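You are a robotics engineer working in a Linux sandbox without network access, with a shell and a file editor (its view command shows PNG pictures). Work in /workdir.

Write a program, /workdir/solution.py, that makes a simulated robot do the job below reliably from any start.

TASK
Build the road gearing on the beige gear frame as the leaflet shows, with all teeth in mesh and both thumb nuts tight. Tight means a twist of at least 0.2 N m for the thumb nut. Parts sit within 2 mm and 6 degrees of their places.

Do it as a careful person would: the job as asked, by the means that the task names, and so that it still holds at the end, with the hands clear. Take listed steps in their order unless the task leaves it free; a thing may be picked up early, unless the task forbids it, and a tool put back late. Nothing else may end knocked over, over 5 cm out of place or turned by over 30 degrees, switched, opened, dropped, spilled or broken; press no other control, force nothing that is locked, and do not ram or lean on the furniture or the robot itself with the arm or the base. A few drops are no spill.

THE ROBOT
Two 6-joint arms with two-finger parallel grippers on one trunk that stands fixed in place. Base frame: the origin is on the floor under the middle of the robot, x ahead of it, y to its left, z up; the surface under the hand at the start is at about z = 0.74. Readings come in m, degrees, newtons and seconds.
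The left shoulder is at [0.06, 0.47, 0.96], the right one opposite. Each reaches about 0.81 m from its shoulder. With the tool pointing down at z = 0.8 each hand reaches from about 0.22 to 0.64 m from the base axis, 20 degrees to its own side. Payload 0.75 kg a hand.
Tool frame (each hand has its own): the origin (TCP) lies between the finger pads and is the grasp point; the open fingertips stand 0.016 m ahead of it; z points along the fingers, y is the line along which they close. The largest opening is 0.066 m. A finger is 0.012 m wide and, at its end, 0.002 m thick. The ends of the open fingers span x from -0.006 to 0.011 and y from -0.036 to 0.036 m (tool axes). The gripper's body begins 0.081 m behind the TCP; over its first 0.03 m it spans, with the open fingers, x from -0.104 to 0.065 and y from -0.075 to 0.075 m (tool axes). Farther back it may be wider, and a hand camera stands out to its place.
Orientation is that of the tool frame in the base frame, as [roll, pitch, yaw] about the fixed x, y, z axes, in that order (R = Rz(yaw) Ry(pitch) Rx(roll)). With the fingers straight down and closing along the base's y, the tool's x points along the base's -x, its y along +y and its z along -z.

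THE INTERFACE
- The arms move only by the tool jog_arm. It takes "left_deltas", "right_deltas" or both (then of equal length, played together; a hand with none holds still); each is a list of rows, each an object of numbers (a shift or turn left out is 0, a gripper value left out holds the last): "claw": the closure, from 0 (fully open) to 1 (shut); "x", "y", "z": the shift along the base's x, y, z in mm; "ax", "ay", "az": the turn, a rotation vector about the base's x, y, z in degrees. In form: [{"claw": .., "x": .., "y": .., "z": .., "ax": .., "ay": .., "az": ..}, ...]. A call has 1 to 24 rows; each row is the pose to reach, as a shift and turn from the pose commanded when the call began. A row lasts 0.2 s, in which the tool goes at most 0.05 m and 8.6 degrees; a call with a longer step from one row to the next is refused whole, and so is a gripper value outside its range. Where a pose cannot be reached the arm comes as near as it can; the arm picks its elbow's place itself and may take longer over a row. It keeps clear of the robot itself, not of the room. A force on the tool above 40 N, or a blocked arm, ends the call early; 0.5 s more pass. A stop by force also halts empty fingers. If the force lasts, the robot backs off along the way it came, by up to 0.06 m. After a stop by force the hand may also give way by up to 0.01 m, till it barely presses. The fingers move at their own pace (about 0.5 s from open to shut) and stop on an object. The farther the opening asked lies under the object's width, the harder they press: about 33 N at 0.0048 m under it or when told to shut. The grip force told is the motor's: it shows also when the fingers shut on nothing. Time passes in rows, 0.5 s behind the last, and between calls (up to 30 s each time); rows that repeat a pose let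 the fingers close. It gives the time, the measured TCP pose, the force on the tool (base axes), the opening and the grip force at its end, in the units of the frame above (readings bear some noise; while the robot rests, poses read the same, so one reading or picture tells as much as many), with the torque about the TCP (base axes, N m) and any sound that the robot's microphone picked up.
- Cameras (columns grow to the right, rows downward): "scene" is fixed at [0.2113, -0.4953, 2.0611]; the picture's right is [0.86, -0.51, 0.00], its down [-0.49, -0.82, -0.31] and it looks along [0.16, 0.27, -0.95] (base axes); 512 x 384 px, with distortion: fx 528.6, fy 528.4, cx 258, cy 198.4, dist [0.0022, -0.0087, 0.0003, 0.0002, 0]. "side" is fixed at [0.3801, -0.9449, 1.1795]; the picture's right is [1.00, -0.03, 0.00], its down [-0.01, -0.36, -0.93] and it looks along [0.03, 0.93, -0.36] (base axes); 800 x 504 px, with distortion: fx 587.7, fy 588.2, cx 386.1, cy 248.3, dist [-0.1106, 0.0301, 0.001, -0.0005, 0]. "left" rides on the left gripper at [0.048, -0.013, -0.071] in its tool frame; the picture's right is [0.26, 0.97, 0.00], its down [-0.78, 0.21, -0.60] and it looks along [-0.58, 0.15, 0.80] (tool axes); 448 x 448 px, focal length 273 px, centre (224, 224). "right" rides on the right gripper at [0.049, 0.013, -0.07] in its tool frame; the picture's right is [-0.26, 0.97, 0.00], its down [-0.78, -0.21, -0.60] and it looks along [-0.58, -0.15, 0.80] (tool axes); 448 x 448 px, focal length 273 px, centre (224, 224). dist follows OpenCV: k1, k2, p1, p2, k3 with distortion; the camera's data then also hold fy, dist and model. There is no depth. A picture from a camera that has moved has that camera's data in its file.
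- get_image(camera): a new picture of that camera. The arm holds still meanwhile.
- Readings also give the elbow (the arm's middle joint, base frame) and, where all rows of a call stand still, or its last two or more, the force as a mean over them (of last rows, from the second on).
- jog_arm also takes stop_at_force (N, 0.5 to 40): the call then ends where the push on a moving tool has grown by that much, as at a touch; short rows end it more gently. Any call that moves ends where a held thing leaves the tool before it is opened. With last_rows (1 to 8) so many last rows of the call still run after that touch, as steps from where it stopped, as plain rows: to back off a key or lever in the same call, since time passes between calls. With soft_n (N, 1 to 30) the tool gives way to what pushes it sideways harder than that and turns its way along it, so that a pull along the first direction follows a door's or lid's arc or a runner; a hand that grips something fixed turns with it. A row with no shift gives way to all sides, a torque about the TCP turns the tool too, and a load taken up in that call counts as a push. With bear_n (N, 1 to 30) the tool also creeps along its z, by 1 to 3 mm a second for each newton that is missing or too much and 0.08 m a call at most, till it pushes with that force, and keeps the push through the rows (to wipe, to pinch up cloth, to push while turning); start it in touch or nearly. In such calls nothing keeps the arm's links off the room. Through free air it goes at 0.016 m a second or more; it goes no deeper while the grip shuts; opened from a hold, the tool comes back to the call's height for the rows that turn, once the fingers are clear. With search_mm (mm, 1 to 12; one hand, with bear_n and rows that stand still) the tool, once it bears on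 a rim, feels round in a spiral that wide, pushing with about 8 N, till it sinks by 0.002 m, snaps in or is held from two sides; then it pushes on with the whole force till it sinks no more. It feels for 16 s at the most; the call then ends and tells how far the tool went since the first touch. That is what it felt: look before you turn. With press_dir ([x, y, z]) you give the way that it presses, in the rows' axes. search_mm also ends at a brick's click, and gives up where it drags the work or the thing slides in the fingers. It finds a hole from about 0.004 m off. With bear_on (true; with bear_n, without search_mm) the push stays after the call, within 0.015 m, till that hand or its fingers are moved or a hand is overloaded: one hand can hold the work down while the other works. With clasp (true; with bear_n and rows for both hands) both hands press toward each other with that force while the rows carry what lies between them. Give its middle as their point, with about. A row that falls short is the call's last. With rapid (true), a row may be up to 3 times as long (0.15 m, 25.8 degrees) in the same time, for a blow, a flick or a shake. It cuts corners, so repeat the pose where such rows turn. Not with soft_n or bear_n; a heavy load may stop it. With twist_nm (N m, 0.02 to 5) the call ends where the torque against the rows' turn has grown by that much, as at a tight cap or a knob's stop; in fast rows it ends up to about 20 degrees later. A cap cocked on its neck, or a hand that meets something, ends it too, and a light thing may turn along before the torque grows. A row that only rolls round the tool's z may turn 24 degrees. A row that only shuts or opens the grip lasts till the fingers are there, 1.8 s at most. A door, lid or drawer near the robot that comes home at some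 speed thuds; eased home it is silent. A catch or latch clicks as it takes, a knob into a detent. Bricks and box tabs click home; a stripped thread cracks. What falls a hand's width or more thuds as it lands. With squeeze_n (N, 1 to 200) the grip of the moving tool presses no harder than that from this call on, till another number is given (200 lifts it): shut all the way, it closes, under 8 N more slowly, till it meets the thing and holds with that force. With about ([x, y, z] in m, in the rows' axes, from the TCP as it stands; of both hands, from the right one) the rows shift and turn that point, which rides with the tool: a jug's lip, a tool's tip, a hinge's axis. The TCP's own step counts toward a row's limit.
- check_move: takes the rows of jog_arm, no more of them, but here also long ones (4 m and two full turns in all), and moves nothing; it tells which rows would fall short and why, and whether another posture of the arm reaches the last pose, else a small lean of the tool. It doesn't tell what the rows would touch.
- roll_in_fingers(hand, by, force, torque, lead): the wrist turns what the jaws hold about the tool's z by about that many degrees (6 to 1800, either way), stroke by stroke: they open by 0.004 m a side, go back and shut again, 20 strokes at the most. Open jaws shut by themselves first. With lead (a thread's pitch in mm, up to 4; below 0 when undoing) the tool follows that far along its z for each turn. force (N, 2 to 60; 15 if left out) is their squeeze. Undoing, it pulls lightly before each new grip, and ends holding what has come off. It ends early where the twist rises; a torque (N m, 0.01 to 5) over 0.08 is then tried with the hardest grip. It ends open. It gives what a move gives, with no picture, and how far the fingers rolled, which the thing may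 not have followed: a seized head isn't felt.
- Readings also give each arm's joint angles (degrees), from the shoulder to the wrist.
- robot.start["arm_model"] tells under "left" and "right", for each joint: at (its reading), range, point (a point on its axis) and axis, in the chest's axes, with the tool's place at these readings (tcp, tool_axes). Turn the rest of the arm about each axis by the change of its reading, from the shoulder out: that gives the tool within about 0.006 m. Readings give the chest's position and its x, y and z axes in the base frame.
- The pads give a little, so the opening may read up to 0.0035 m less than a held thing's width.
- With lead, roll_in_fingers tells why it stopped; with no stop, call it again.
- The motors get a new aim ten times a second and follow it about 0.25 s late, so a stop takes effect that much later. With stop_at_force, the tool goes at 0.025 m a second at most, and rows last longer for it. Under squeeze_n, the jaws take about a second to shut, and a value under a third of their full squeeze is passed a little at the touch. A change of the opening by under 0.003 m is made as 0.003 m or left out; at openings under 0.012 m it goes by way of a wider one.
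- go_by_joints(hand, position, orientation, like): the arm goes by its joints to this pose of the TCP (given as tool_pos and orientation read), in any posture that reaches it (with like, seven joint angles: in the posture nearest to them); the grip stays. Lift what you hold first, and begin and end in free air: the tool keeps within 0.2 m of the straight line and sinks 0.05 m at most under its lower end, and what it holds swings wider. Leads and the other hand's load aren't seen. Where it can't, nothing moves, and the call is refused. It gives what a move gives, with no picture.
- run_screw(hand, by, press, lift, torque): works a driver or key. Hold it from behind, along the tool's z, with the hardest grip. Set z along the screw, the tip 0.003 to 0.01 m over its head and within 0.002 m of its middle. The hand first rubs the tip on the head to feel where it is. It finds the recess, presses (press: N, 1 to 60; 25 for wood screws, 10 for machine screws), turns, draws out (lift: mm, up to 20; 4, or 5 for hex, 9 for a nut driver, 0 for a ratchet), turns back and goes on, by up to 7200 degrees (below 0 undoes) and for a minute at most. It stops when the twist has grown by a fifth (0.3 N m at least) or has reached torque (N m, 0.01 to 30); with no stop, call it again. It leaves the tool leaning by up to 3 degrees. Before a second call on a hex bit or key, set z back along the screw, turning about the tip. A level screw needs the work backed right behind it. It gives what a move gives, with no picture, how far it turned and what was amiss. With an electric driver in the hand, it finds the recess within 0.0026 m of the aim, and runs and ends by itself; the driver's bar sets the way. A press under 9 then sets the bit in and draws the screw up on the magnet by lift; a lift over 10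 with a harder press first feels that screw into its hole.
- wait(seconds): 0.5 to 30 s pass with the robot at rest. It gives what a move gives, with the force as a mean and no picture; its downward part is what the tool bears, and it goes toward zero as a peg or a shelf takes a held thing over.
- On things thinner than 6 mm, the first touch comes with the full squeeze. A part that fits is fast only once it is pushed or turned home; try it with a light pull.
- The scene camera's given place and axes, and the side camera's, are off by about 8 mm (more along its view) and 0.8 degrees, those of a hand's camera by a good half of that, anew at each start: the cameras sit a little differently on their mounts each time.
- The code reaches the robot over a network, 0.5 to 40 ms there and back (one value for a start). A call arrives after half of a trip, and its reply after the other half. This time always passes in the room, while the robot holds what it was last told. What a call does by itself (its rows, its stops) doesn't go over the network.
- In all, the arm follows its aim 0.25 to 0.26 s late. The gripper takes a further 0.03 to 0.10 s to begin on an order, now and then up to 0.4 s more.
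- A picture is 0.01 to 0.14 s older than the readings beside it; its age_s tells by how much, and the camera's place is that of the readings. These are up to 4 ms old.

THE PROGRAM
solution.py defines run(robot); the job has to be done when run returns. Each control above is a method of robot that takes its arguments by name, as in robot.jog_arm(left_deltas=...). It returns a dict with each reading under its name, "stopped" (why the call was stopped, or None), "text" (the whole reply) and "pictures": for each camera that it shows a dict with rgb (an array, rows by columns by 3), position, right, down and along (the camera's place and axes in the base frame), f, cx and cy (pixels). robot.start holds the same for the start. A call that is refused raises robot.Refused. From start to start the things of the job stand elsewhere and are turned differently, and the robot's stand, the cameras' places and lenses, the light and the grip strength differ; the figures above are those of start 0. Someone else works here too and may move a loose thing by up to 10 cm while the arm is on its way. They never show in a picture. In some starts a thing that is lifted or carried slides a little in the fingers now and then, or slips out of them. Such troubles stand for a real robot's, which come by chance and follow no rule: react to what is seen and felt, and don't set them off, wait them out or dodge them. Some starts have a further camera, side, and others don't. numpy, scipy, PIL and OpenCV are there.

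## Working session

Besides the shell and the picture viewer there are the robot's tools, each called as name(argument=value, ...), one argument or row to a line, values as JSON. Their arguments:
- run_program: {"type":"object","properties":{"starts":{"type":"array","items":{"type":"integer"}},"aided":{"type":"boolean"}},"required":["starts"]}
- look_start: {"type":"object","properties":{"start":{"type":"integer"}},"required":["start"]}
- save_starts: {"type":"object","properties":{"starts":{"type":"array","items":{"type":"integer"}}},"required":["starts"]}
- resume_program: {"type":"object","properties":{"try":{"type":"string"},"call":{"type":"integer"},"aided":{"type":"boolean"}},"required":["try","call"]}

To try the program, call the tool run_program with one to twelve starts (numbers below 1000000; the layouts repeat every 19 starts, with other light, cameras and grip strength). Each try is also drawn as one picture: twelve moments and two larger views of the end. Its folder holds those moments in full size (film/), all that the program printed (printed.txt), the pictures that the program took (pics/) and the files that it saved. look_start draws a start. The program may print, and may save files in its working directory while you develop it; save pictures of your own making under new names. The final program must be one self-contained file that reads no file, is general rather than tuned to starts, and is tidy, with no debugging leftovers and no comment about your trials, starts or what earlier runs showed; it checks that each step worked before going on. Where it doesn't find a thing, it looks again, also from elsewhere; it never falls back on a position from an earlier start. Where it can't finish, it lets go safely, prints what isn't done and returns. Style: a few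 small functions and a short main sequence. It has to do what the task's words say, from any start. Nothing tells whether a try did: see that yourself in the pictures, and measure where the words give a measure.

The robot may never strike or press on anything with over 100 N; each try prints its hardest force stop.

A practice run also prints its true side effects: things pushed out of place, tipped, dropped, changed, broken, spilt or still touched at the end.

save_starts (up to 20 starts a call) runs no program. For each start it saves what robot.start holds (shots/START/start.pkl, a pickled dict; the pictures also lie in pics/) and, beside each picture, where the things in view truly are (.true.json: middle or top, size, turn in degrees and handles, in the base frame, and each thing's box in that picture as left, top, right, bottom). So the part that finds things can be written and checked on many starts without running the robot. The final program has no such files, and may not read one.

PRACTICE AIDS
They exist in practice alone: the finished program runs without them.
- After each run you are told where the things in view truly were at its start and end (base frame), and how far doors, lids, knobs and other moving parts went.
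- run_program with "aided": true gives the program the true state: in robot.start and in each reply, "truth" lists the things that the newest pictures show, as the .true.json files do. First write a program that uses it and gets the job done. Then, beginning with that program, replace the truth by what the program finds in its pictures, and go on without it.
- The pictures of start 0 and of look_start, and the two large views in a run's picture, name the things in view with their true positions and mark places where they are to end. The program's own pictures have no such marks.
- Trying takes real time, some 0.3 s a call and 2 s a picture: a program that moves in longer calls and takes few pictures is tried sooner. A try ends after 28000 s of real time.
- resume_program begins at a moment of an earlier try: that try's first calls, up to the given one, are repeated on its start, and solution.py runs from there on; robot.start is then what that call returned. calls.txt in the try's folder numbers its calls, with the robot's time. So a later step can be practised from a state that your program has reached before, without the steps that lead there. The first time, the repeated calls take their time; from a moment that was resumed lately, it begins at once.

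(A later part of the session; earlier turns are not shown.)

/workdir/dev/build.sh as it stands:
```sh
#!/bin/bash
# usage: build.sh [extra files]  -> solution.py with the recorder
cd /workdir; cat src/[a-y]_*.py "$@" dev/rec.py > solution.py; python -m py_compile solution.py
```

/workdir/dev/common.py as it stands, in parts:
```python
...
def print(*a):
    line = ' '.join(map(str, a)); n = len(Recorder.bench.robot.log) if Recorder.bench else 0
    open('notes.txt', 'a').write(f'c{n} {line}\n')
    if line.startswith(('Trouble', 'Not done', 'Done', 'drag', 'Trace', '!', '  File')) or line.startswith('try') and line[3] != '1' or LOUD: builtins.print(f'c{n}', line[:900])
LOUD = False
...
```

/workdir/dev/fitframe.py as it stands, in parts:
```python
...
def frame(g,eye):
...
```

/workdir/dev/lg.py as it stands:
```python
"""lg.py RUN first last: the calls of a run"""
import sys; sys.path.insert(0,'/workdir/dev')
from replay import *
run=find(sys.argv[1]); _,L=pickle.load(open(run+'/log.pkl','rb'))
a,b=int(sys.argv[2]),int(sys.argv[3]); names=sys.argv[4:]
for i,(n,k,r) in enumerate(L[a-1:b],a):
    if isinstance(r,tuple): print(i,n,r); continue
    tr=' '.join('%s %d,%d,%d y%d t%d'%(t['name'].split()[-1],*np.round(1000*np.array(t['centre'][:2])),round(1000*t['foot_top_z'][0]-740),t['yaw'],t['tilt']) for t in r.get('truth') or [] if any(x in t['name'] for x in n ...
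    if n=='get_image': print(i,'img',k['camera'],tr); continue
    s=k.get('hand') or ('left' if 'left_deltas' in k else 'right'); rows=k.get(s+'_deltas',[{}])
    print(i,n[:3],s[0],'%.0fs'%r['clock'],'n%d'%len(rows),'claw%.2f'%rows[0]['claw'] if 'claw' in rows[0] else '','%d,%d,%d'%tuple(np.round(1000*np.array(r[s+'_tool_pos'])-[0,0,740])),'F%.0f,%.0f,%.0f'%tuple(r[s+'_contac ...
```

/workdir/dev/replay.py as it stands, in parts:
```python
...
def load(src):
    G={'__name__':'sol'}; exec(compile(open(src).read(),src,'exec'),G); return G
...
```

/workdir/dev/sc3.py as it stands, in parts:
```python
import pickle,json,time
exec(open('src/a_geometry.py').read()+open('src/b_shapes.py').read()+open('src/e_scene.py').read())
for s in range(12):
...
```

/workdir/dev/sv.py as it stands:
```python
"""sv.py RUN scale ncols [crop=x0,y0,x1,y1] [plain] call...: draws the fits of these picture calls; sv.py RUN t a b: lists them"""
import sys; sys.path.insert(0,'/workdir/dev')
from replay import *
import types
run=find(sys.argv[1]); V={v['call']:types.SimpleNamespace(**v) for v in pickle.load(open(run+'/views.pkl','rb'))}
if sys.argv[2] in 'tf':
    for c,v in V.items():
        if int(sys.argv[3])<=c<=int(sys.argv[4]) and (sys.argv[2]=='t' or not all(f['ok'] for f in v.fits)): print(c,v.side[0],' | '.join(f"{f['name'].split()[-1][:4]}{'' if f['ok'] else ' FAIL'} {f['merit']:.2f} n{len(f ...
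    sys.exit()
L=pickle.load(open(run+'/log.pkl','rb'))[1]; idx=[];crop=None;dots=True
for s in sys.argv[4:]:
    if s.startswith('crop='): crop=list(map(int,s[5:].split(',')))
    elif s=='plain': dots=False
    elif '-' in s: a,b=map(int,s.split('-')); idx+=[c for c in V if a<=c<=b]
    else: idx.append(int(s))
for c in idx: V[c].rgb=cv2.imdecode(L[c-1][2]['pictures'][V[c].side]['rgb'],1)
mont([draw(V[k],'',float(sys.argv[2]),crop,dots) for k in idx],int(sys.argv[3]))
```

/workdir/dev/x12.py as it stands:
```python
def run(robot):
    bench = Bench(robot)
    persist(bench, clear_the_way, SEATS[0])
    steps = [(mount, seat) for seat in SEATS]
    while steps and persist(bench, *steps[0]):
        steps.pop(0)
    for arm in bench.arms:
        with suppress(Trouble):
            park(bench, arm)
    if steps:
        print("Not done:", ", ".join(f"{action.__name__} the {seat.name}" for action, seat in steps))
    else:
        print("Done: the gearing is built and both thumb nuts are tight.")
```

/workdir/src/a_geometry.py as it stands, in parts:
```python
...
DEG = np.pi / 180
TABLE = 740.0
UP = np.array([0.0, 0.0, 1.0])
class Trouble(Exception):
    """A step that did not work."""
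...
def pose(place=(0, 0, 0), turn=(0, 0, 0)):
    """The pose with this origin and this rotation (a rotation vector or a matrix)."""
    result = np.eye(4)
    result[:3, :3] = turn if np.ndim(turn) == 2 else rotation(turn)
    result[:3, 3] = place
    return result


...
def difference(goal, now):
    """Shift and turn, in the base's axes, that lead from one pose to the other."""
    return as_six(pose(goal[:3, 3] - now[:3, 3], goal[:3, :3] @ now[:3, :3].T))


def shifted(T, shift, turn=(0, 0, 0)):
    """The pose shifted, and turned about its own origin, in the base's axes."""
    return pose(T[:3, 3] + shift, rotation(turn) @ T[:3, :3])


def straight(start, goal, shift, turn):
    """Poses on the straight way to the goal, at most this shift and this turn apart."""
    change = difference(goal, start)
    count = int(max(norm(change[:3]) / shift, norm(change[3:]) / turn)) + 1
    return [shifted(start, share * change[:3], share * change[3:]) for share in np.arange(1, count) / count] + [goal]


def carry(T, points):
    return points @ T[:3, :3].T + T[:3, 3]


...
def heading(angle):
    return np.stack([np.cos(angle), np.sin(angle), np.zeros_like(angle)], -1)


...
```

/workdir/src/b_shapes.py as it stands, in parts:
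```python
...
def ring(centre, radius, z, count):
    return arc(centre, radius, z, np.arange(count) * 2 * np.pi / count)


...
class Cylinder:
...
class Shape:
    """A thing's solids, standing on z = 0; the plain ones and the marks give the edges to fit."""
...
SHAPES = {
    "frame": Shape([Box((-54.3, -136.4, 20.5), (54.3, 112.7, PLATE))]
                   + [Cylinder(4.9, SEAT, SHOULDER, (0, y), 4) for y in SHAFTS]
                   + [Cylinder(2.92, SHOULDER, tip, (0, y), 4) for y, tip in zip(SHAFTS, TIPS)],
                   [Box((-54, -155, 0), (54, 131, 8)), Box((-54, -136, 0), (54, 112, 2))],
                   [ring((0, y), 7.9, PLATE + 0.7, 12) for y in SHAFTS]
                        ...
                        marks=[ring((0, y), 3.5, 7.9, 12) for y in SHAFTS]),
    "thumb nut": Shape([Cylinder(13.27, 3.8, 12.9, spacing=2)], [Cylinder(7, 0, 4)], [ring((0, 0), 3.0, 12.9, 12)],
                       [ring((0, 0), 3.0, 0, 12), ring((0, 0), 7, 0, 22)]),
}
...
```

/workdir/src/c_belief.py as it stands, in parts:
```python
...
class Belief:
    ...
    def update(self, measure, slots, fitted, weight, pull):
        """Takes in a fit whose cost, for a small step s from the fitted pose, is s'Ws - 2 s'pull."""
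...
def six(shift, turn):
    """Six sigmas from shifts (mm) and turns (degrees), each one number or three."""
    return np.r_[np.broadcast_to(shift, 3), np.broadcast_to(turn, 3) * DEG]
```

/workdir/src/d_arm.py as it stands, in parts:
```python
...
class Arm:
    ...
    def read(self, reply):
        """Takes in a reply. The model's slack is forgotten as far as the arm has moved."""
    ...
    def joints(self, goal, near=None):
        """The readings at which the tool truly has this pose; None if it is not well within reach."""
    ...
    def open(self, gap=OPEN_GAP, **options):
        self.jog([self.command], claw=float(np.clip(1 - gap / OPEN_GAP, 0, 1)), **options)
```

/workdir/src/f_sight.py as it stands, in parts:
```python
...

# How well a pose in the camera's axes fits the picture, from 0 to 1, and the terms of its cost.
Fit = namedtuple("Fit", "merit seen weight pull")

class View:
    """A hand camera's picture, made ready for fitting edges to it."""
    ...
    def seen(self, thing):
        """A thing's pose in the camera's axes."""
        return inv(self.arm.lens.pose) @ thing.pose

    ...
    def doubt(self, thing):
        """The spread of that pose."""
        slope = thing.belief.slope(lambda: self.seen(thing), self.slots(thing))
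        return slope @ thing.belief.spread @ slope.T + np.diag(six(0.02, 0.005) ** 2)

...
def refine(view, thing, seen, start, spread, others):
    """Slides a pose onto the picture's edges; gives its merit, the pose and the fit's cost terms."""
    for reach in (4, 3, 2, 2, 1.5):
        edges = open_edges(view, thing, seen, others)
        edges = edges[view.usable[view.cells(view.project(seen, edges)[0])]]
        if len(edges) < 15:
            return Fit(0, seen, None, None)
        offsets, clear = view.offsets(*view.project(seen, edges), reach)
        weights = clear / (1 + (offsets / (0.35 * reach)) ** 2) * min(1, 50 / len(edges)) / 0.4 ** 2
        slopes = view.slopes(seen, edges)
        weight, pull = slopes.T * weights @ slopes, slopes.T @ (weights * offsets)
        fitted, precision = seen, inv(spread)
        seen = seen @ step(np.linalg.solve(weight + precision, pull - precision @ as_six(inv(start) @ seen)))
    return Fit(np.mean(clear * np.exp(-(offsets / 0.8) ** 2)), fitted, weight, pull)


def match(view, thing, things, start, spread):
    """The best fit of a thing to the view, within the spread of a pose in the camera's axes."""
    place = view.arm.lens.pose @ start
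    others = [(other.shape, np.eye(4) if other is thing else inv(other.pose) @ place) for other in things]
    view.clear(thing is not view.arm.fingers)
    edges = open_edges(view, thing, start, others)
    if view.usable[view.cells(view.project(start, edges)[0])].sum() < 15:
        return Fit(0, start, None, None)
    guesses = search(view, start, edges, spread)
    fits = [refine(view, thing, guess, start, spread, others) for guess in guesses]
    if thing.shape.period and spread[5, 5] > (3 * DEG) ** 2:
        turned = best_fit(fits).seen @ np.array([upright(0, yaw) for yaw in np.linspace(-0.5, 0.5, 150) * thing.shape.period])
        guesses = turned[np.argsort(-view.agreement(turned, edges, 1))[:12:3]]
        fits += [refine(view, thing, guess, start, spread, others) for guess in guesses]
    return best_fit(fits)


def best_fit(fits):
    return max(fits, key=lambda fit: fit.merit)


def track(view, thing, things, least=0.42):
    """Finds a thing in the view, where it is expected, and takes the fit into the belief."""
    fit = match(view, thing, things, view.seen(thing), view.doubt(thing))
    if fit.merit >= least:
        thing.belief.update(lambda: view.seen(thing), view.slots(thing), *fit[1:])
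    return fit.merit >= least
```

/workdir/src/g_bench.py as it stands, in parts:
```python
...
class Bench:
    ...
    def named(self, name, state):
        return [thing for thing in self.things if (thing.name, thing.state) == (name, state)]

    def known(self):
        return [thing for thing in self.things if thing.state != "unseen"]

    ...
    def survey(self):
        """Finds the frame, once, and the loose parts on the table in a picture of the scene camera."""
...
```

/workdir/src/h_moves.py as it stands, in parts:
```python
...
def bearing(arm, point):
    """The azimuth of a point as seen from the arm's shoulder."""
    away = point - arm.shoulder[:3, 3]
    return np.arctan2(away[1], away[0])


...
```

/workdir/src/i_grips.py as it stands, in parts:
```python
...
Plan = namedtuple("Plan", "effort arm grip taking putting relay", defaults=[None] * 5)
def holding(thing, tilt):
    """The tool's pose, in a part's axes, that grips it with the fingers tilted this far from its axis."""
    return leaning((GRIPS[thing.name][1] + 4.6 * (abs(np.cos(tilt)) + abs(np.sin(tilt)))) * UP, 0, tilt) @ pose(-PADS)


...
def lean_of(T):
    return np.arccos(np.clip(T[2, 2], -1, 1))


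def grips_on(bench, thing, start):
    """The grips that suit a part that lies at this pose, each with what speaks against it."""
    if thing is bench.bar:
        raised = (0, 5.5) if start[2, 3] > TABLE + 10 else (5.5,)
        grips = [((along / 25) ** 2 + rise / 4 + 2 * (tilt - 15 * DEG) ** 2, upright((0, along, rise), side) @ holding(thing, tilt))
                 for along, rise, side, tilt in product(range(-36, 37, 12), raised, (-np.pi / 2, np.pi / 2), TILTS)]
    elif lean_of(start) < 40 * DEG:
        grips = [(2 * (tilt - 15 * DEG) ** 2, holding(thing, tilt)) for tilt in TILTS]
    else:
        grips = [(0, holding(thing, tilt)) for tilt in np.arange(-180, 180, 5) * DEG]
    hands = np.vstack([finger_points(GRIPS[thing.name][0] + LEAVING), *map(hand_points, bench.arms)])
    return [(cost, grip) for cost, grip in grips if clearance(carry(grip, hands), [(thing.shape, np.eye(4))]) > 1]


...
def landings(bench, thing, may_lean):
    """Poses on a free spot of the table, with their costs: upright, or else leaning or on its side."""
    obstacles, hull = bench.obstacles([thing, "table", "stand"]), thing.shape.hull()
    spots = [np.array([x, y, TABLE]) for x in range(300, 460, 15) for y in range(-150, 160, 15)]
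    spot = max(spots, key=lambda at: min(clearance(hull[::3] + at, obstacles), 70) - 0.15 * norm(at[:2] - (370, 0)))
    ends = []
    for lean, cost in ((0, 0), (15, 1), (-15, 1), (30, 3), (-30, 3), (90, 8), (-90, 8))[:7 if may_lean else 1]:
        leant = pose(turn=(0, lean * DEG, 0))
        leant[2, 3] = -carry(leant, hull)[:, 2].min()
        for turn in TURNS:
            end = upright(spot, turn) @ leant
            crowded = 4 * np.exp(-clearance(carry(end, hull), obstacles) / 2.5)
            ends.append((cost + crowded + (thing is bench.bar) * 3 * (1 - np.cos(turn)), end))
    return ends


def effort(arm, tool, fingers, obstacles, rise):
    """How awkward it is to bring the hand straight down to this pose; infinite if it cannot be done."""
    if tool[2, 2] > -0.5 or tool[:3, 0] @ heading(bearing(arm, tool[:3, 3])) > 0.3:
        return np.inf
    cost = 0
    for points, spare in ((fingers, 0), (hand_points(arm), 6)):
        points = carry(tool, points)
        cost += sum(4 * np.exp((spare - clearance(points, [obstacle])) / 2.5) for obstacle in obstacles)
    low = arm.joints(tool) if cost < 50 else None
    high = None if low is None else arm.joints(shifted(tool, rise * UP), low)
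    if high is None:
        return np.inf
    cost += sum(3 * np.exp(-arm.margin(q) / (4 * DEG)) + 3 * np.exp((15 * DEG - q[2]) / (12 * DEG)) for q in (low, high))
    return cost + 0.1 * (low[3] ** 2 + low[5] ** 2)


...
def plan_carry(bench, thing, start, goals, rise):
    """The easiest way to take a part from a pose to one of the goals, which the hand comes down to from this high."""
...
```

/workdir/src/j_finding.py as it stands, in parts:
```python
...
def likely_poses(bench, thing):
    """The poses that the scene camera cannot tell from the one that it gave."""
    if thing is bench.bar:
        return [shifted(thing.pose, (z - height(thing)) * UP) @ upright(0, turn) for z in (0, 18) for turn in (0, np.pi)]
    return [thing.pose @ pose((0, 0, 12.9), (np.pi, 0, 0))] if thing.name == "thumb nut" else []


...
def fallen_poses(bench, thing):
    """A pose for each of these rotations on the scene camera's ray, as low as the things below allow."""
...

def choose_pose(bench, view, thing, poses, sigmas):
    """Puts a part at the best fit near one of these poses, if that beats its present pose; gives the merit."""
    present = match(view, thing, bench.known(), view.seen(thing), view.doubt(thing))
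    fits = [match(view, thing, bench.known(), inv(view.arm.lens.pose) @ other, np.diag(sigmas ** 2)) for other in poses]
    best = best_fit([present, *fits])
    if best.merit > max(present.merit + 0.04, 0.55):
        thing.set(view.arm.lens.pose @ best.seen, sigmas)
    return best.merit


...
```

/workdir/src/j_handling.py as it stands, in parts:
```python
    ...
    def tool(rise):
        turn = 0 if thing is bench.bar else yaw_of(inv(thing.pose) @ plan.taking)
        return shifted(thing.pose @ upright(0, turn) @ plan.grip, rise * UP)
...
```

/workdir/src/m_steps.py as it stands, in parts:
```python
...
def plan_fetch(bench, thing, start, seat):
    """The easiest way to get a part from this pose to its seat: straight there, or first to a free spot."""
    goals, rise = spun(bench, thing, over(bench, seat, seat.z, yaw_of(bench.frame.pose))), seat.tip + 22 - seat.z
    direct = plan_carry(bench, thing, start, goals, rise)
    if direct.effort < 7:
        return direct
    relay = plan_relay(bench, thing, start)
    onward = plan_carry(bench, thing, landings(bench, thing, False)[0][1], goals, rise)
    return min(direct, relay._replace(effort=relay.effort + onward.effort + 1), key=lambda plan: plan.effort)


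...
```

```bash
cd /workdir; cat > dev/sub.py <<'E'
def sub(f,a,b,n=1):
    f='/workdir/src/'+f if '/' not in f else f
    s=open(f).read(); assert s.count(a)>=1,(f,a); open(f,'w').write(s.replace(a,b) if n==0 else s.replace(a,b,n))
E
python - <<'E'
exec(open('dev/sub.py').read())
sub('b_shapes.py','''Shape([Cylinder(13.27, 3.8, 12.9, spacing=2)], [Cylinder(7, 0, 4)], [ring((0, 0), 3.0, 12.9, 12)],
                       [ring((0, 0), 3.0, 0, 12), ring((0, 0), 7, 0, 22)]),''','''Shape([Cylinder(13.27, 3.8, 12.9, spacing=2), Cylinder(7, 0, 3.8, spacing=1.5)],
                       marks=[ring((0, 0), 3.0, 12.9, 12)], below=[ring((0, 0), 3.0, 0, 12)]),''')
f='f_sight.py'
sub(f,'''# How well a pose in the camera's axes fits the picture, from 0 to 1, and the terms of its cost.
Fit = namedtuple("Fit", "merit seen weight pull")''','''# How well a pose in the camera's axes fits the picture, from 0 to 1, the terms of its cost, and how many edges show.
Fit = namedtuple("Fit", "merit seen weight pull count", defaults=[None, None, 0])''')
sub(f,'return Fit(0, seen, None, None)','return Fit(0, seen)')
sub(f,'return Fit(0, start, None, None)','return Fit(0, start)')
sub(f,'fitted, weight, pull)\n','fitted, weight, pull, len(edges))\n')
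sub(f,'*fit[1:])','fit.seen, fit.weight, fit.pull)')
f='j_finding.py'
sub(f,'''def choose_pose(''','''def evidence(fit):
    """How much of the picture a fit explains, beyond what chance would."""
    return (fit.merit - 0.4) * fit.count


def choose_pose(''')
sub(f,'''    best = best_fit([present, *fits])
    if best.merit > max(present.merit + 0.04, 0.55):''','''    best = max([present, *fits], key=evidence)
    if best.merit > 0.55 and evidence(best) > 1.1 * evidence(present):''')
f='i_grips.py'
sub(f,'''grips = [(0, holding(thing, tilt)) for tilt in np.arange(-180, 180, 5) * DEG]''','''grips = [(lower / 10, shifted(holding(thing, tilt), -lower * UP))
                 for lower, tilt in product((0, 2.5, 5), np.arange(-180, 180, 5) * DEG)]''')
sub(f,'''    for lean, cost in ((0, 0), (15, 1), (-15, 1), (30, 3), (-30, 3), (90, 8), (-90, 8))[:7 if may_lean else 1]:
        leant = pose(turn=(0, lean * DEG, 0))
''','''    for lean in (0, 15, -15, 30, -30, 90, -90, 100, -100) if may_lean else (0,):
        leant, cost = pose(turn=(0, lean * DEG, 0)), abs(lean) / 10
''')
sub(f,'''    low = arm.joints(tool) if cost < 50 else None
''','''    low = arm.joints(shifted(tool, 6 * outward)) if cost < 50 else None
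''')
sub(f,'''    if tool[2, 2] > -0.5 or tool[:3, 0] @ heading(bearing(arm, tool[:3, 3])) > 0.3:
        return np.inf
    cost = 0
''','''    outward, cost = heading(bearing(arm, tool[:3, 3])), 0
    if tool[2, 2] > -0.45 or tool[:3, 0] @ outward > 0.3:
        return np.inf
''')
sub('m_steps.py','''    direct = plan_carry(bench, thing, start, goals, rise)
''','''    direct = plan_carry(bench, thing, start, goals, rise) if lean_of(start) < 40 * DEG else Plan(np.inf)
''')
E
cat > dev/cases2.py <<'E'
"""cases2.py RUNPREFIX... : first inspection views of nuts (or NAME=...) refitted with the present source"""
import sys; args=sys.argv[1:]; sys.argv=sys.argv[:1]
exec(open('/workdir/dev/off.py').read().split("if __name__")[0])
import io,os
NAME=os.environ.get('NAME','thumb nut')
class Fake:
    def __init__(s,start): s.start=start
    def get_image(s,camera): return s.next
def dec(r): return dict(r,pictures={c:dict(p,rgb=cv2.imdecode(p['rgb'],1)) for c,p in r['pictures'].items()})
for run in sorted(r for a in args for r in glob.glob(f'/workdir/runs/{a}*')):
    start,L=pickle.load(open(run+'/log.pkl','rb')); S=pickle.load(open(run+'/states.pkl','rb')); V=pickle.load(open(run+'/views.pkl','rb'))
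    for v in V:
        if len(v['fits'])<2 or any(f['name']!=NAME for f in v['fits']) or (NAME=='thumb nut' and len(v['fits'])<3): continue
        k=max(i for i in S if i<v['call'] and L[i][0]=='get_image' and L[i][1]['camera']=='scene')
        if any(k<w['call']<v['call'] for w in V): continue
        robot=Fake(start)
        class U(pickle.Unpickler):
            def persistent_load(s, key): return robot if key == 'robot' else globals()[key]
        b=U(io.BytesIO(S[k])).load()
        for t in b.things: t.shape=SHAPES[t.name]
        robot.next=dec(L[k][2]); b.survey()
        arm=b.arms[v['side']=='right']
        for n,kw,r in L[k:v['call']]:
            if n!='get_image' and (kw.get('hand')==arm.side or arm.side+'_deltas' in kw): arm.read(r)
        place=v['fits'][0]['pose'][:3,3]
        c=[t for t in b.named(NAME,'lying') if norm((t.pose[:3,3]-place)[:2])<30]
        tr=[t for t in L[v['call']-1][2].get('truth',[]) if t['name']==NAME]
        if not c or not tr: continue
        t=c[0]; tr=min(tr,key=lambda x:norm(1000*np.array(x['centre'][:2])-place[:2]))
        robot.next=dec(L[v['call']-1][2]); view=View(arm)
        fits=[match(view,t,b.known(),view.seen(t),view.doubt(t))]+[match(view,t,b.known(),inv(arm.lens.pose)@p,np.diag(six((4,4,1),(1,1,5))**2)) for p in likely_poses(b,t)]
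        out=f"{run[14:]} c{v['call']} T t{tr['tilt']:.0f} y{tr['yaw']:.0f} z{1000*tr['foot_top_z'][0]-740:.0f} | "+' '.join(f'{f.merit:.2f}/{evidence(f):.0f}' for f in fits)
        if max(fits,key=evidence).merit<0.66 or tr['tilt']>20:
            fits=sorted([match(view,t,b.known(),inv(arm.lens.pose)@p,np.diag(six(5,9)**2)) for p in fallen_poses(b,t)],key=evidence)[::-1]
            ax=[(arm.lens.pose@f.seen)[:3,2] for f in fits]; j=next((i for i,a in enumerate(ax) if a@ax[0]<0.8),0)
            out+=' | '+' ; '.join(f'{fits[i].merit:.2f}/{evidence(fits[i]):.0f} t{np.degrees(np.arccos(ax[i][2])):.0f} az{np.degrees(np.arctan2(ax[i][1],ax[i][0])):.0f}' for i in (0,j))
        print(out,flush=True)
E
time python dev/cases2.py 033_start1 033_start2 033_start4
```

```text
033_start1 c290 T t0 y138 z0 | 0.89/39 0.47/9
033_start1 c325 T t0 y95 z0 | 0.92/40 0.55/18
033_start13 c362 T t0 y-155 z0 | 0.90/39 0.51/13
033_start13 c399 T t0 y14 z0 | 0.89/38 0.50/13
033_start13 c425 T t0 y-31 z0 | 0.86/36 0.47/9
033_start13 c447 T t180 y172 z0 | 0.75/28 0.77/45 | 0.78/47 t177 az56 ; 0.79/31 t2 az-126
033_start13 c524 T t90 y-29 z0 | 0.37/-2 0.51/13 | 0.72/39 t88 az62 ; 0.81/32 t91 az-119
033_start13 c648 T t90 y151 z-5 | 0.39/-1 0.43/4 | 0.72/40 t89 az62 ; 0.80/31 t92 az-118
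033_start13 c716 T t90 y121 z-5 | 0.38/-2 0.38/-3 | 0.73/41 t89 az30 ; 0.84/34 t91 az-150
033_start13 c782 T t90 y120 z-5 | 0.36/-3 0.41/2 | 0.75/43 t88 az31 ; 0.81/32 t91 az-150
033_start17 c296 T t0 y85 z0 | 0.81/32 0.49/11
033_start17 c314 T t90 y65 z-4 | 0.39/-1 0.35/-6 | 0.83/30 t90 az155 ; 0.61/16 t29 az-39
033_start17 c345 T t0 y-43 z0 | 0.90/39 0.50/12
033_start17 c387 T t0 y140 z0 | 0.90/39 0.49/11
033_start2 c291 T t0 y135 z0 | 0.86/36 0.46/8
033_start2 c334 T t0 y-111 z0 | 0.90/39 0.49/11
033_start22 c340 T t0 y-54 z0 | 0.90/39 0.50/12
033_start22 c375 T t0 y-100 z0 | 0.88/38 0.51/14
033_start22 c400 T t0 y-130 z0 | 0.91/40 0.50/12
033_start26 c299 T t0 y5 z0 | 0.93/42 0.51/13
033_start26 c335 T t0 y4 z0 | 0.92/41 0.52/15
033_start28 c306 T t0 y145 z0 | 0.90/39 0.47/9
033_start28 c326 T t180 y87 z0 | 0.75/28 0.82/52 | 0.84/53 t177 az-51 ; 0.81/32 t2 az174
033_start28 c334 T t180 y87 z0 | 0.74/26 0.82/52 | 0.84/54 t177 az-50 ; 0.81/32 t2 az178
033_start28 c342 T t180 y87 z0 | 0.74/26 0.85/54 | 0.86/56 t177 az-53 ; 0.80/31 t1 az167
033_start28 c369 T t90 y1 z-5 | 0.34/-5 0.34/-7 | 0.66/30 t88 az-89 ; 0.68/23 t89 az93
033_start28 c400 T t0 y150 z0 | 0.92/41 0.50/12
033_start28 c435 T t0 y8 z0 | 0.91/40 0.51/13
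033_start4 c295 T t0 y-71 z0 | 0.90/39 0.47/9
033_start4 c333 T t0 y180 z0 | 0.88/37 0.51/13
033_start4 c351 T t0 y-174 z0 | 0.90/35 0.53/13
real	1m48.563s
user	1m51.807s
sys	0m0.903s
```

```bash
cd /workdir; cat > dev/x13.py <<'E'
# drop test: parts are let fall at a random moment of a lift or carry
import time
RANDOM = np.random.default_rng(int(time.time() * 1000) % 100000)
QUOTA = {'thumb nut': 3, 'shaft spacer': 1, 'bridge bar': 0.5, 'final wheel': 0.5, 'double gear': 0.5, 'idler gear': 0.5, 'crank pinion': 1}
def dropping(action, chance):
    def wrapped(bench, arm, *a):
        thing = arm.held
        if RANDOM.random() > chance * min(1, QUOTA[thing.name]) or lean_of(arm.held.pose) > 0.5: return action(bench, arm, *a)
        QUOTA[thing.name] = max(0, QUOTA[thing.name] - 1)
        got = []; arm.jog = lambda commands, **k: got.extend(commands)
        try: action(bench, arm, *a)
        finally: del arm.jog
        got = [b for pair in zip([arm.command, *got], got) for b in straight(*pair, 48, 8.3 * DEG)][:20]
        k = RANDOM.integers(2, len(got) + 2); got = (got + [got[-1]] * 4)[:k + 2]
        rows = [dict(zip(("x", "y", "z", "ax", "ay", "az"), np.round(difference(c, arm.command) / six(1, 1), 4).tolist())) for c in got]
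        for r in rows[k - 1:]: r['claw'] = 0.4
        arm.read(arm.robot.jog_arm(**{arm.side + '_deltas': rows}, rapid=True)); arm.command = got[-1]
        arm.read(arm.robot.wait(seconds=2)); arm.open(0)
        c = [t for t in arm.robot.get_image(camera='side' if 'side' in arm.robot.start['pictures'] else arm.side)['truth'] if t['name'] == thing.name]
        raise Trouble('D %s %s' % (thing.name, ' '.join('%.0f,%.0f z%.0f t%.0f' % (*carry(inv(bench.frame.pose), 1000 * np.array(t['centre']))[:2], 1000 * t['foot_top_z'][0] - TABLE, t['tilt']) for t in c)))
    return wrapped
_lift, lift_clear, convey = lift_clear, dropping(lift_clear, 0.45), dropping(convey, 0.7)
_back_off = back_off
def back_off(bench, arm):
    saved = dict(QUOTA); QUOTA.update({k: 0 for k in QUOTA}); _back_off(bench, arm); QUOTA.update(saved)
E
cat dev/x12.py >> dev/x13.py
sed -i "s/builtins.print(f'c{n}', line\[:900\])/builtins.print(f'c{n}', line.replace('Trouble: ','T ').replace(' the commanded pose is now the measured one','').replace('arm was stopped: stopped in','')[:900])/" dev/common.py
dev/build.sh dev/common.py dev/x13.py
```

```text
(no output)
```

run_program(
  starts=[0,3,5,6,7,8,10,11],
  aided=true,
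)

```text
start 0: the program ran to its end; ended at 737 s after 438 calls; force stops 0; side effects: none; picture: runs/034_start0/film.png
truly, at the start (base frame, m): crank pinion middle [0.449, -0.031, 0.759], turned -155.0 degrees; idler gear middle [0.514, 0.079, 0.759], turned -172.0 degrees; double gear middle [0.394, 0.151, 0.759], turned 166.0 degrees; shaft spacer middle [0.5, -0.332, 0.747], turned 101.0 degrees; final wheel middle [0.401, -0.364, 0.752], turned -38.0 degrees; bridge bar middle [0.364, -0.158, 0.762], turned -82.0 degrees; thumb nut middle [0.644, -0.405, 0.747], turned -86.0 degrees; thumb nut middle [0.455, -0.244, 0.747], turned 88.0 degrees; bar rest middle [0.364, -0.158, 0.749], turned -82.0 degrees
truly, at the end (base frame, m): crank pinion middle [0.606, -0.057, 0.787], turned 146.0 degrees; idler gear middle [0.606, -0.1, 0.787], turned -172.0 degrees; double gear middle [0.606, -0.16, 0.787], turned 141.0 degrees; shaft spacer middle [0.606, -0.219, 0.775], turned 55.0 degrees; final wheel middle [0.606, -0.218, 0.794], turned -60.0 degrees; bridge bar middle [0.607, -0.138, 0.811], turned -90.0 degrees; thumb nut middle [0.606, -0.057, 0.827], turned -91.0 degrees; thumb nut middle [0.606, -0.218, 0.827], turned 88.0 degrees
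c37 T D crank pinion -160,100 z0 t0
c143 T D idler gear -32,44 z25 t15
c155 T the idler gear is not where the scene camera showed it
c264 T D shaft spacer -3,-90 z28 t0
c290 T D final wheel -214,-231 z0 t0
c438 Done: the gearing is built and both thumb nuts are tight.

start 3: the program ran to its end; ended at 706 s after 460 calls; force stops 0; side effects: none; picture: runs/034_start3/film.png
truly, at the start (base frame, m): crank pinion middle [0.362, 0.307, 0.759], turned 3.0 degrees; idler gear middle [0.526, 0.163, 0.759], turned -2.0 degrees; double gear middle [0.466, 0.302, 0.759], turned 166.0 degrees; shaft spacer middle [0.414, -0.228, 0.747], turned -133.0 degrees; final wheel middle [0.514, -0.26, 0.752], turned 3.0 degrees; bridge bar middle [0.284, -0.154, 0.762], turned -97.0 degrees; thumb nut middle [0.399, 0.198, 0.747], turned -100.0 degrees; thumb nut middle [0.367, 0.108, 0.747], turned -54.0 degrees; bar rest middle [0.284, -0.154, 0.749], turned -97.0 degrees; valve spindle middle [0.527, 0.528, 0.765], turned -90.0 degrees; leaflet middle [0.734, -0.06, 0.873], turned -88.0 degrees
truly, at the end (base frame, m): crank pinion middle [0.506, 0.042, 0.787], turned -36.0 degrees; idler gear middle [0.506, 0.0, 0.787], turned -86.0 degrees; double gear middle [0.506, -0.061, 0.787], turned 70.0 degrees; final wheel middle [0.506, -0.118, 0.794], turned 27.0 degrees; bridge bar middle [0.506, -0.039, 0.811], turned -90.0 degrees; thumb nut middle [0.506, -0.119, 0.827], turned -144.0 degrees; thumb nut middle [0.506, 0.043, 0.827], turned -69.0 degrees; valve spindle middle [0.527, 0.528, 0.765], turned -90.0 degrees; spindle rest middle [0.526, 0.525, 0.753], turned -90.0 degrees
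c38 T D crank pinion -24,142 z-1 t7
c203 T D shaft spacer -95,-191 z0 t0
c270 T D final wheel 3,-196 z-1 t3
c352 T the bridge bar does not sit on its seat
c417 T D thumb nut -136,89 z0 t0 -1,79 z81 t0
c460 Done: the gearing is built and both thumb nuts are tight.

start 5: the program ran to its end; ended at 1315 s after 713 calls; force stops 0; side effects: none; picture: runs/034_start5/film.png
truly, at the start (base frame, m): crank pinion middle [0.418, -0.114, 0.759], turned 102.0 degrees; idler gear middle [0.359, 0.071, 0.759], turned -149.0 degrees; double gear middle [0.397, 0.189, 0.759], turned 143.0 degrees; shaft spacer middle [0.466, -0.308, 0.747], turned 0.0 degrees; final wheel middle [0.34, -0.351, 0.752], turned -21.0 degrees; bridge bar middle [0.305, -0.16, 0.762], turned -82.0 degrees; thumb nut middle [0.437, -0.002, 0.747], turned 6.0 degrees; thumb nut middle [0.459, -0.35, 0.747], turned 85.0 degrees; bar rest middle [0.305, -0.16, 0.749], turned -82.0 degrees
truly, at the end (base frame, m): crank pinion middle [0.556, -0.057, 0.787], turned 115.0 degrees; idler gear middle [0.556, -0.1, 0.787], turned 172.0 degrees; double gear middle [0.556, -0.161, 0.787], turned 77.0 degrees; final wheel middle [0.556, -0.219, 0.794], turned 35.0 degrees; bridge bar middle [0.556, -0.139, 0.811], turned -90.0 degrees; thumb nut middle [0.556, -0.057, 0.827], turned -149.0 degrees; thumb nut middle [0.556, -0.219, 0.827], turned -165.0 degrees
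c35 T D crank pinion -126,21 z0 t0
c91 T the idler gear is no longer where it was
c196 T D double gear -237,178 z0 t0
c260 T D shaft spacer -97,-166 z0 t0
c327 T D final wheel -210,-212 z0 t0
c387 T D bridge bar -248,-23 z18 t0
c449 T D thumb nut 2,45 z75 t180 -89,-210 z0 t0
c461 T the thumb nut is not where the scene camera showed it
c471 drag 25.0 [-69.3 -40.    0. ]
c588 T D thumb nut 6,78 z81 t0 -92,-215 z0 t0
c609 T D thumb nut 
c713 Done: the gearing is built and both thumb nuts are tight.

start 6: the program ran to its end; ended at 1424 s after 720 calls; force stops 0; side effects: none; picture: runs/034_start6/film.png
truly, at the start (base frame, m): crank pinion middle [0.348, 0.162, 0.759], turned -43.0 degrees; idler gear middle [0.408, 0.345, 0.759], turned -5.0 degrees; double gear middle [0.456, 0.194, 0.759], turned 118.0 degrees; shaft spacer middle [0.341, -0.237, 0.747], turned 44.0 degrees; final wheel middle [0.455, -0.037, 0.752], turned 154.0 degrees; bridge bar middle [0.332, 0.019, 0.762], turned -70.0 degrees; thumb nut middle [0.394, -0.208, 0.747], turned -14.0 degrees; thumb nut middle [0.534, -0.187, 0.747], turned -68.0 degrees; bar rest middle [0.332, 0.019, 0.749], turned -70.0 degrees
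truly, at the end (base frame, m): crank pinion middle [0.556, 0.093, 0.787], turned -21.0 degrees; idler gear middle [0.556, 0.05, 0.787], turned 106.0 degrees; double gear middle [0.556, -0.01, 0.787], turned 147.0 degrees; final wheel middle [0.556, -0.068, 0.794], turned 120.0 degrees; bridge bar middle [0.556, 0.012, 0.811], turned -90.0 degrees; thumb nut middle [0.556, -0.069, 0.827], turned 38.0 degrees; thumb nut middle [0.556, 0.093, 0.827], turned -140.0 degrees; valve spindle middle [0.577, 0.578, 0.765], turned -90.0 degrees; spindle rest middle [0.576, 0.575, 0.753], turned -90.0 degrees
c38 T D crank pinion -76,111 z0 t0
c151 T D double gear -81,140 z0 t0
c228 T D shaft spacer -211,-247 z0 t0
c298 T D final wheel -11,-88 z9 t69
c343 T the final wheel is no longer where it was
c409 T D bridge bar -216,5 z18 t0
c478 T D thumb nut -153,-220 z0 t0 -13,-198 z0 t0
c500 T D thumb nut 
c578 T D thumb nut -153,-220 z0 t0 -20,87 z23 t142
c589 T the thumb nut is not where the scene camera showed it
c720 Done: the gearing is built and both thumb nuts are tight.

start 7: the program ran to its end; ended at 1011 s after 602 calls; force stops 0; side effects: none; picture: runs/034_start7/film.png
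truly, at the start (base frame, m): crank pinion middle [0.456, 0.009, 0.759], turned -155.0 degrees; idler gear middle [0.518, 0.242, 0.759], turned 62.0 degrees; double gear middle [0.316, 0.262, 0.759], turned 178.0 degrees; shaft spacer middle [0.576, -0.233, 0.747], turned 107.0 degrees; final wheel middle [0.343, -0.21, 0.752], turned -44.0 degrees; bridge bar middle [0.34, 0.042, 0.762], turned -113.0 degrees; thumb nut middle [0.482, -0.174, 0.747], turned 4.0 degrees; thumb nut middle [0.378, -0.089, 0.747], turned 5.0 degrees; bar rest middle [0.34, 0.042, 0.749], turned -113.0 degrees
truly, at the end (base frame, m): crank pinion middle [0.556, 0.093, 0.787], turned 170.0 degrees; idler gear middle [0.556, 0.05, 0.787], turned -48.0 degrees; double gear middle [0.556, -0.01, 0.787], turned -100.0 degrees; final wheel middle [0.556, -0.068, 0.794], turned 14.0 degrees; bridge bar middle [0.557, 0.011, 0.811], turned -90.0 degrees; thumb nut middle [0.556, -0.069, 0.827], turned 27.0 degrees; thumb nut middle [0.556, 0.093, 0.827], turned -22.0 degrees; valve spindle middle [0.577, 0.578, 0.765], turned -90.0 degrees; spindle rest middle [0.576, 0.575, 0.753], turned -90.0 degrees
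c36 T D crank pinion -109,3 z0 t0
c56 T the left  row 5 (left hand): the held thing left the tool;
c125 T D idler gear -137,59 z0 t0
c190 T D double gear -247,254 z0 t0
c270 T D shaft spacer 17,-171 z-3 t90
c280 drag 1.5 [-34.6 -20.    0. ]
c378 T D final wheel -215,-216 z0 t0
c480 T D thumb nut -78,-181 z0 t0 -75,4 z0 t0
c503 T D thumb nut -78,-181 z0 t0 -75,3 z0 t0
c526 T D thumb nut -78,-181 z0 t0 -75,1 z0 t0
c602 Done: the gearing is built and both thumb nuts are tight.

start 8: the program ran to its end; ended at 768 s after 513 calls; force stops 0; side effects: none; picture: runs/034_start8/film.png
truly, at the start (base frame, m): crank pinion middle [0.375, 0.147, 0.759], turned -137.0 degrees; idler gear middle [0.362, 0.257, 0.759], turned -72.0 degrees; double gear middle [0.375, -0.066, 0.759], turned -13.0 degrees; shaft spacer middle [0.498, -0.234, 0.747], turned 142.0 degrees; final wheel middle [0.306, -0.254, 0.752], turned -30.0 degrees; bridge bar middle [0.291, -0.085, 0.762], turned -90.0 degrees; thumb nut middle [0.405, -0.149, 0.747], turned 152.0 degrees; thumb nut middle [0.352, 0.035, 0.747], turned 178.0 degrees; bar rest middle [0.291, -0.085, 0.749], turned -90.0 degrees; leaflet middle [0.708, 0.034, 0.873], turned -105.0 degrees
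truly, at the end (base frame, m): crank pinion middle [0.506, 0.042, 0.787], turned -165.0 degrees; idler gear middle [0.506, 0.0, 0.787], turned 151.0 degrees; double gear middle [0.506, -0.061, 0.787], turned -50.0 degrees; final wheel middle [0.506, -0.118, 0.794], turned -67.0 degrees; bridge bar middle [0.506, -0.038, 0.811], turned -90.0 degrees; thumb nut middle [0.506, -0.119, 0.827], turned 144.0 degrees; thumb nut middle [0.506, 0.043, 0.827], turned 176.0 degrees; valve spindle middle [0.527, 0.528, 0.765], turned -90.0 degrees; spindle rest middle [0.526, 0.525, 0.753], turned -90.0 degrees
c37 T D crank pinion -135,175 z0 t0
c158 T D double gear -164,-36 z-2 t7
c225 T D shaft spacer -3,-195 z0 t0
c332 T D bridge bar 
c393 T D thumb nut -96,-112 z0 t0 -151,74 z0 t0
c452 T D thumb nut -96,-112 z0 t0 4,80 z81 t0
c473 T D thumb nut -96,-113 z0 t0 4,80 z81 t0
c513 Done: the gearing is built and both thumb nuts are tight.

start 10: the program ran to its end; ended at 373 s after 177 calls; force stops 0; side effects: rg idler is still touched; picture: runs/034_start10/film.png
truly, at the start (base frame, m): crank pinion middle [0.652, 0.24, 0.759], turned -77.0 degrees; idler gear middle [0.508, 0.324, 0.759], turned 176.0 degrees; double gear middle [0.402, 0.21, 0.759], turned 90.0 degrees; shaft spacer middle [0.467, 0.015, 0.747], turned -80.0 degrees; final wheel middle [0.4, -0.234, 0.752], turned -176.0 degrees; bridge bar middle [0.301, -0.077, 0.762], turned -94.0 degrees; thumb nut middle [0.384, 0.035, 0.747], turned 27.0 degrees; thumb nut middle [0.416, -0.062, 0.747], turned 65.0 degrees; bar rest middle [0.301, -0.077, 0.749], turned -94.0 degrees
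truly, at the end (base frame, m): crank pinion middle [0.556, 0.093, 0.787], turned -96.0 degrees; idler gear middle [0.256, -0.617, 0.99], turned -131.0 degrees; double gear middle [0.402, 0.21, 0.759], turned 90.0 degrees; shaft spacer middle [0.467, 0.015, 0.747], turned -80.0 degrees; final wheel middle [0.4, -0.234, 0.752], turned -176.0 degrees; bridge bar middle [0.301, -0.077, 0.762], turned -94.0 degrees; thumb nut middle [0.384, 0.035, 0.747], turned 27.0 degrees; thumb nut middle [0.416, -0.062, 0.747], turned 65.0 degrees; valve spindle middle [0.577, 0.578, 0.765], turned -90.0 degrees; spindle rest middle [0.576, 0.575, 0.753], turned -90.0 degrees
c38 T D crank pinion 75,187 z0 t0
c103 T D idler gear -82,99 z-24 t121
c136 T the right arm cannot reach where it has to
c156 T the idler gear is no longer where it was
c164 T the idler gear is nowhere to be seen
c168 T the idler gear is nowhere to be seen
c172 T the idler gear is nowhere to be seen
c176 T the idler gear is nowhere to be seen
c177 Not done: mount the idler gear, mount the double gear, mount the shaft spacer, mount the final wheel, mount the bridge bar, mount the thumb nut, mount the thumb nut

start 11: the program ran to its end; ended at 829 s after 549 calls; force stops 0; side effects: none; picture: runs/034_start11/film.png
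truly, at the start (base frame, m): crank pinion middle [0.342, 0.096, 0.759], turned -2.0 degrees; idler gear middle [0.414, -0.114, 0.759], turned 93.0 degrees; double gear middle [0.393, 0.25, 0.759], turned 10.0 degrees; shaft spacer middle [0.4, -0.188, 0.747], turned -139.0 degrees; final wheel middle [0.296, -0.259, 0.752], turned -41.0 degrees; bridge bar middle [0.284, -0.051, 0.762], turned -81.0 degrees; thumb nut middle [0.422, 0.048, 0.747], turned -58.0 degrees; thumb nut middle [0.503, -0.24, 0.747], turned 169.0 degrees; bar rest middle [0.284, -0.051, 0.749], turned -81.0 degrees
truly, at the end (base frame, m): crank pinion middle [0.506, 0.042, 0.787], turned -15.0 degrees; idler gear middle [0.506, 0.0, 0.787], turned 102.0 degrees; double gear middle [0.506, -0.061, 0.787], turned -93.0 degrees; final wheel middle [0.506, -0.118, 0.794], turned -41.0 degrees; bridge bar middle [0.507, -0.038, 0.811], turned -90.0 degrees; thumb nut middle [0.506, 0.043, 0.827], turned -88.0 degrees; thumb nut middle [0.506, -0.118, 0.827], turned 178.0 degrees; valve spindle middle [0.527, 0.528, 0.765], turned -90.0 degrees; spindle rest middle [0.526, 0.525, 0.753], turned -90.0 degrees
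c36 T D crank pinion -168,133 z0 t0
c103 T the idler gear is not where the scene camera showed it
c167 T D double gear -88,205 z0 t0
c236 T D shaft spacer -135,-122 z0 t180
c302 T D final wheel -214,-220 z0 t0
c365 T D bridge bar 
c431 T D thumb nut -83,85 z0 t0 -6,-200 z0 t0
c489 T D thumb nut -4,83 z81 t0 -7,-199 z0 t0
c510 T D thumb nut -4,83 z81 t0 -6,-198 z0 t0
c549 Done: the gearing is built and both thumb nuts are tight.
```

```bash
cd /workdir; awk '{c=substr($1,2)+0; if (c>=100 && c<=165) print}' runs/034_start10/notes.txt | cut -c1-140; python dev/lg.py 034_start10 124 160 idler | grep -v img | cut -c1-120; awk '{c=substr($1,2)+0; if (c>=320 && c<=375) print}' runs/034_start3/notes.txt | cut -c1-140; python dev/sv.py 034_start3 t 345 365 | cut -c1-200
```

```text
c103 Trouble: D idler gear -82,99 z-24 t121
c114 plan idler gear -101,106,29 t122 T 461,104,-24 y-3 t121 | 15.7 r 43/104>10/75 al0 relay lean 90
c136 Trouble: the right arm cannot reach where it has to
c146 plan idler gear -100,108,29 t121 T 461,106,-24 y-4 t121 | 17.9 r 44/101>20/90 al0 relay lean 100
c156 Trouble: the idler gear is no longer where it was
c164 Trouble: the idler gear is nowhere to be seen
126 jog r 234s n7  466,-14,118 F-4,-6,-0 M0.01 g65.9/0 gear 461,104,-24 y-3 t121 
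128 jog r 238s n15  509,-81,127 F0,0,1 M0.01 g65.9/0 gear 461,104,-24 y-3 t121 
130 jog r 241s n10  462,-67,128 F-6,-6,-0 M0.02 g65.9/0 gear 461,104,-24 y-3 t121 
132 jog r 245s n16  456,93,84 F0,-1,2 M0.01 g65.9/0 gear 461,104,-24 y-3 t121 
133 jog r 246s n1 claw0.41 456,93,84 F-1,-1,2 M-0.02 g38.9/0 gear 461,104,-24 y-3 t121 
135 jog r 248s n5  457,96,57 F-5,-5,3 M-0.01 g38.9/0 gear 461,105,-24 y-4 t121 
137 jog r 250s n2  457,95,54 F-1,0,-0 M-0.01 g38.9/0 gear 460,105,-24 y-6 t121 
138 jog r 252s n7  459,94,102 F1,1,-2 M0.03 g38.9/0 gear 461,106,-24 y-4 t121 
139 jog r 257s n24  429,-550,278 F4,-2,0 M0.01 g38.9/0 gear 461,106,-24 y-4 t121 
140 jog r 259s n7  264,-619,287 F2,-2,2 M0.03 g38.9/0 gear 461,106,-24 y-4 t121 
141 go_ r 260s n1  262,-618,287 F2,-2,1 M0.04 g38.9/0 gear 461,106,-24 y-4 t121 
143 jog l 269s n23  438,119,93 F-3,2,1 M0.00 g11.1/0 gear 461,106,-24 y-4 t121 
145 jog l 291s n8  414,101,129 F1,0,-2 M0.00 g11.1/0 gear 461,106,-24 y-4 t121 
147 jog l 317s n23  279,625,290 F2,1,1 M0.06 g11.1/0 gear 461,106,-24 y-4 t121 
148 go_ l 317s n1  279,624,290 F1,-0,1 M0.04 g11.1/0 gear 461,106,-24 y-4 t121 
149 jog r 323s n24  558,-98,160 F-5,-2,0 M-0.03 g38.9/0 gear 461,106,-24 y-4 t121 
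150 jog r 325s n7  447,100,87 F-5,-4,2 M-0.02 g38.9/0 gear 461,106,-24 y-4 t121 
151 jog r 326s n1 claw0.41 447,100,87 F-5,-4,1 M0.06 g38.9/0 gear 461,106,-24 y-4 t121 
153 jog r 328s n5  451,104,56 F-5,-4,2 M0.01 g38.9/0 gear 467,110,-23 y-15 t121 
155 jog r 330s n5  462,112,39 F-2,-2,8 M-0.03 g39.2/7 gear 478,120,-20 y-37 t121 
157 jog r 331s n2  462,112,39 F4,5,-1 M0.00 g39.2/5 gear 478,120,-20 y-37 t121 
158 jog r 333s n7  461,107,79 F4,4,-4 M-0.04 g39.2/6 gear 476,109,21 y-12 t102 
159 jog r 339s n24  430,-542,268 F5,-0,-1 M0.01 g39.2/6 gear 424,-543,199 y-92 t94 
160 jog r 341s n7  264,-616,285 F2,-1,-1 M0.02 g39.2/6 gear 257,-617,212 y-129 t93 
c328 seat 1.0
c347 try1   1.4,2.0,-2.6 r1.0,-1.3 F-3,-3,12 M-0.02 g21.8 T 506,-38,67 y-90 t0
c352 Trouble: the bridge bar does not sit on its seat
c367 plan thumb nut -140,146,-0 t0 T 367,108,0 y-54 t0 | 1.4 l 22/-31>22/-45 al0
347 r bar 0.78 n53 d0.6/0.3 | fram 0.77 n50 d1.7/0.4
351 r fram 0.80 n59 d0.8/0.2
352 r bar 0.89 n74 d2.6/0.6
361 r bar FAIL 0.00 n0 d0.0/0.0 | bar FAIL 0.00 n0 d0.0/0.0 | bar FAIL 0.00 n0 d0.0/0.0 | bar FAIL 0.00 n3 d0.0/0.0 | bar FAIL 0.00 n7 d0.0/0.0 | bar 0.84 n57 d1.5/1.8 | bar 0.85 n57 d0.7/0.6
```

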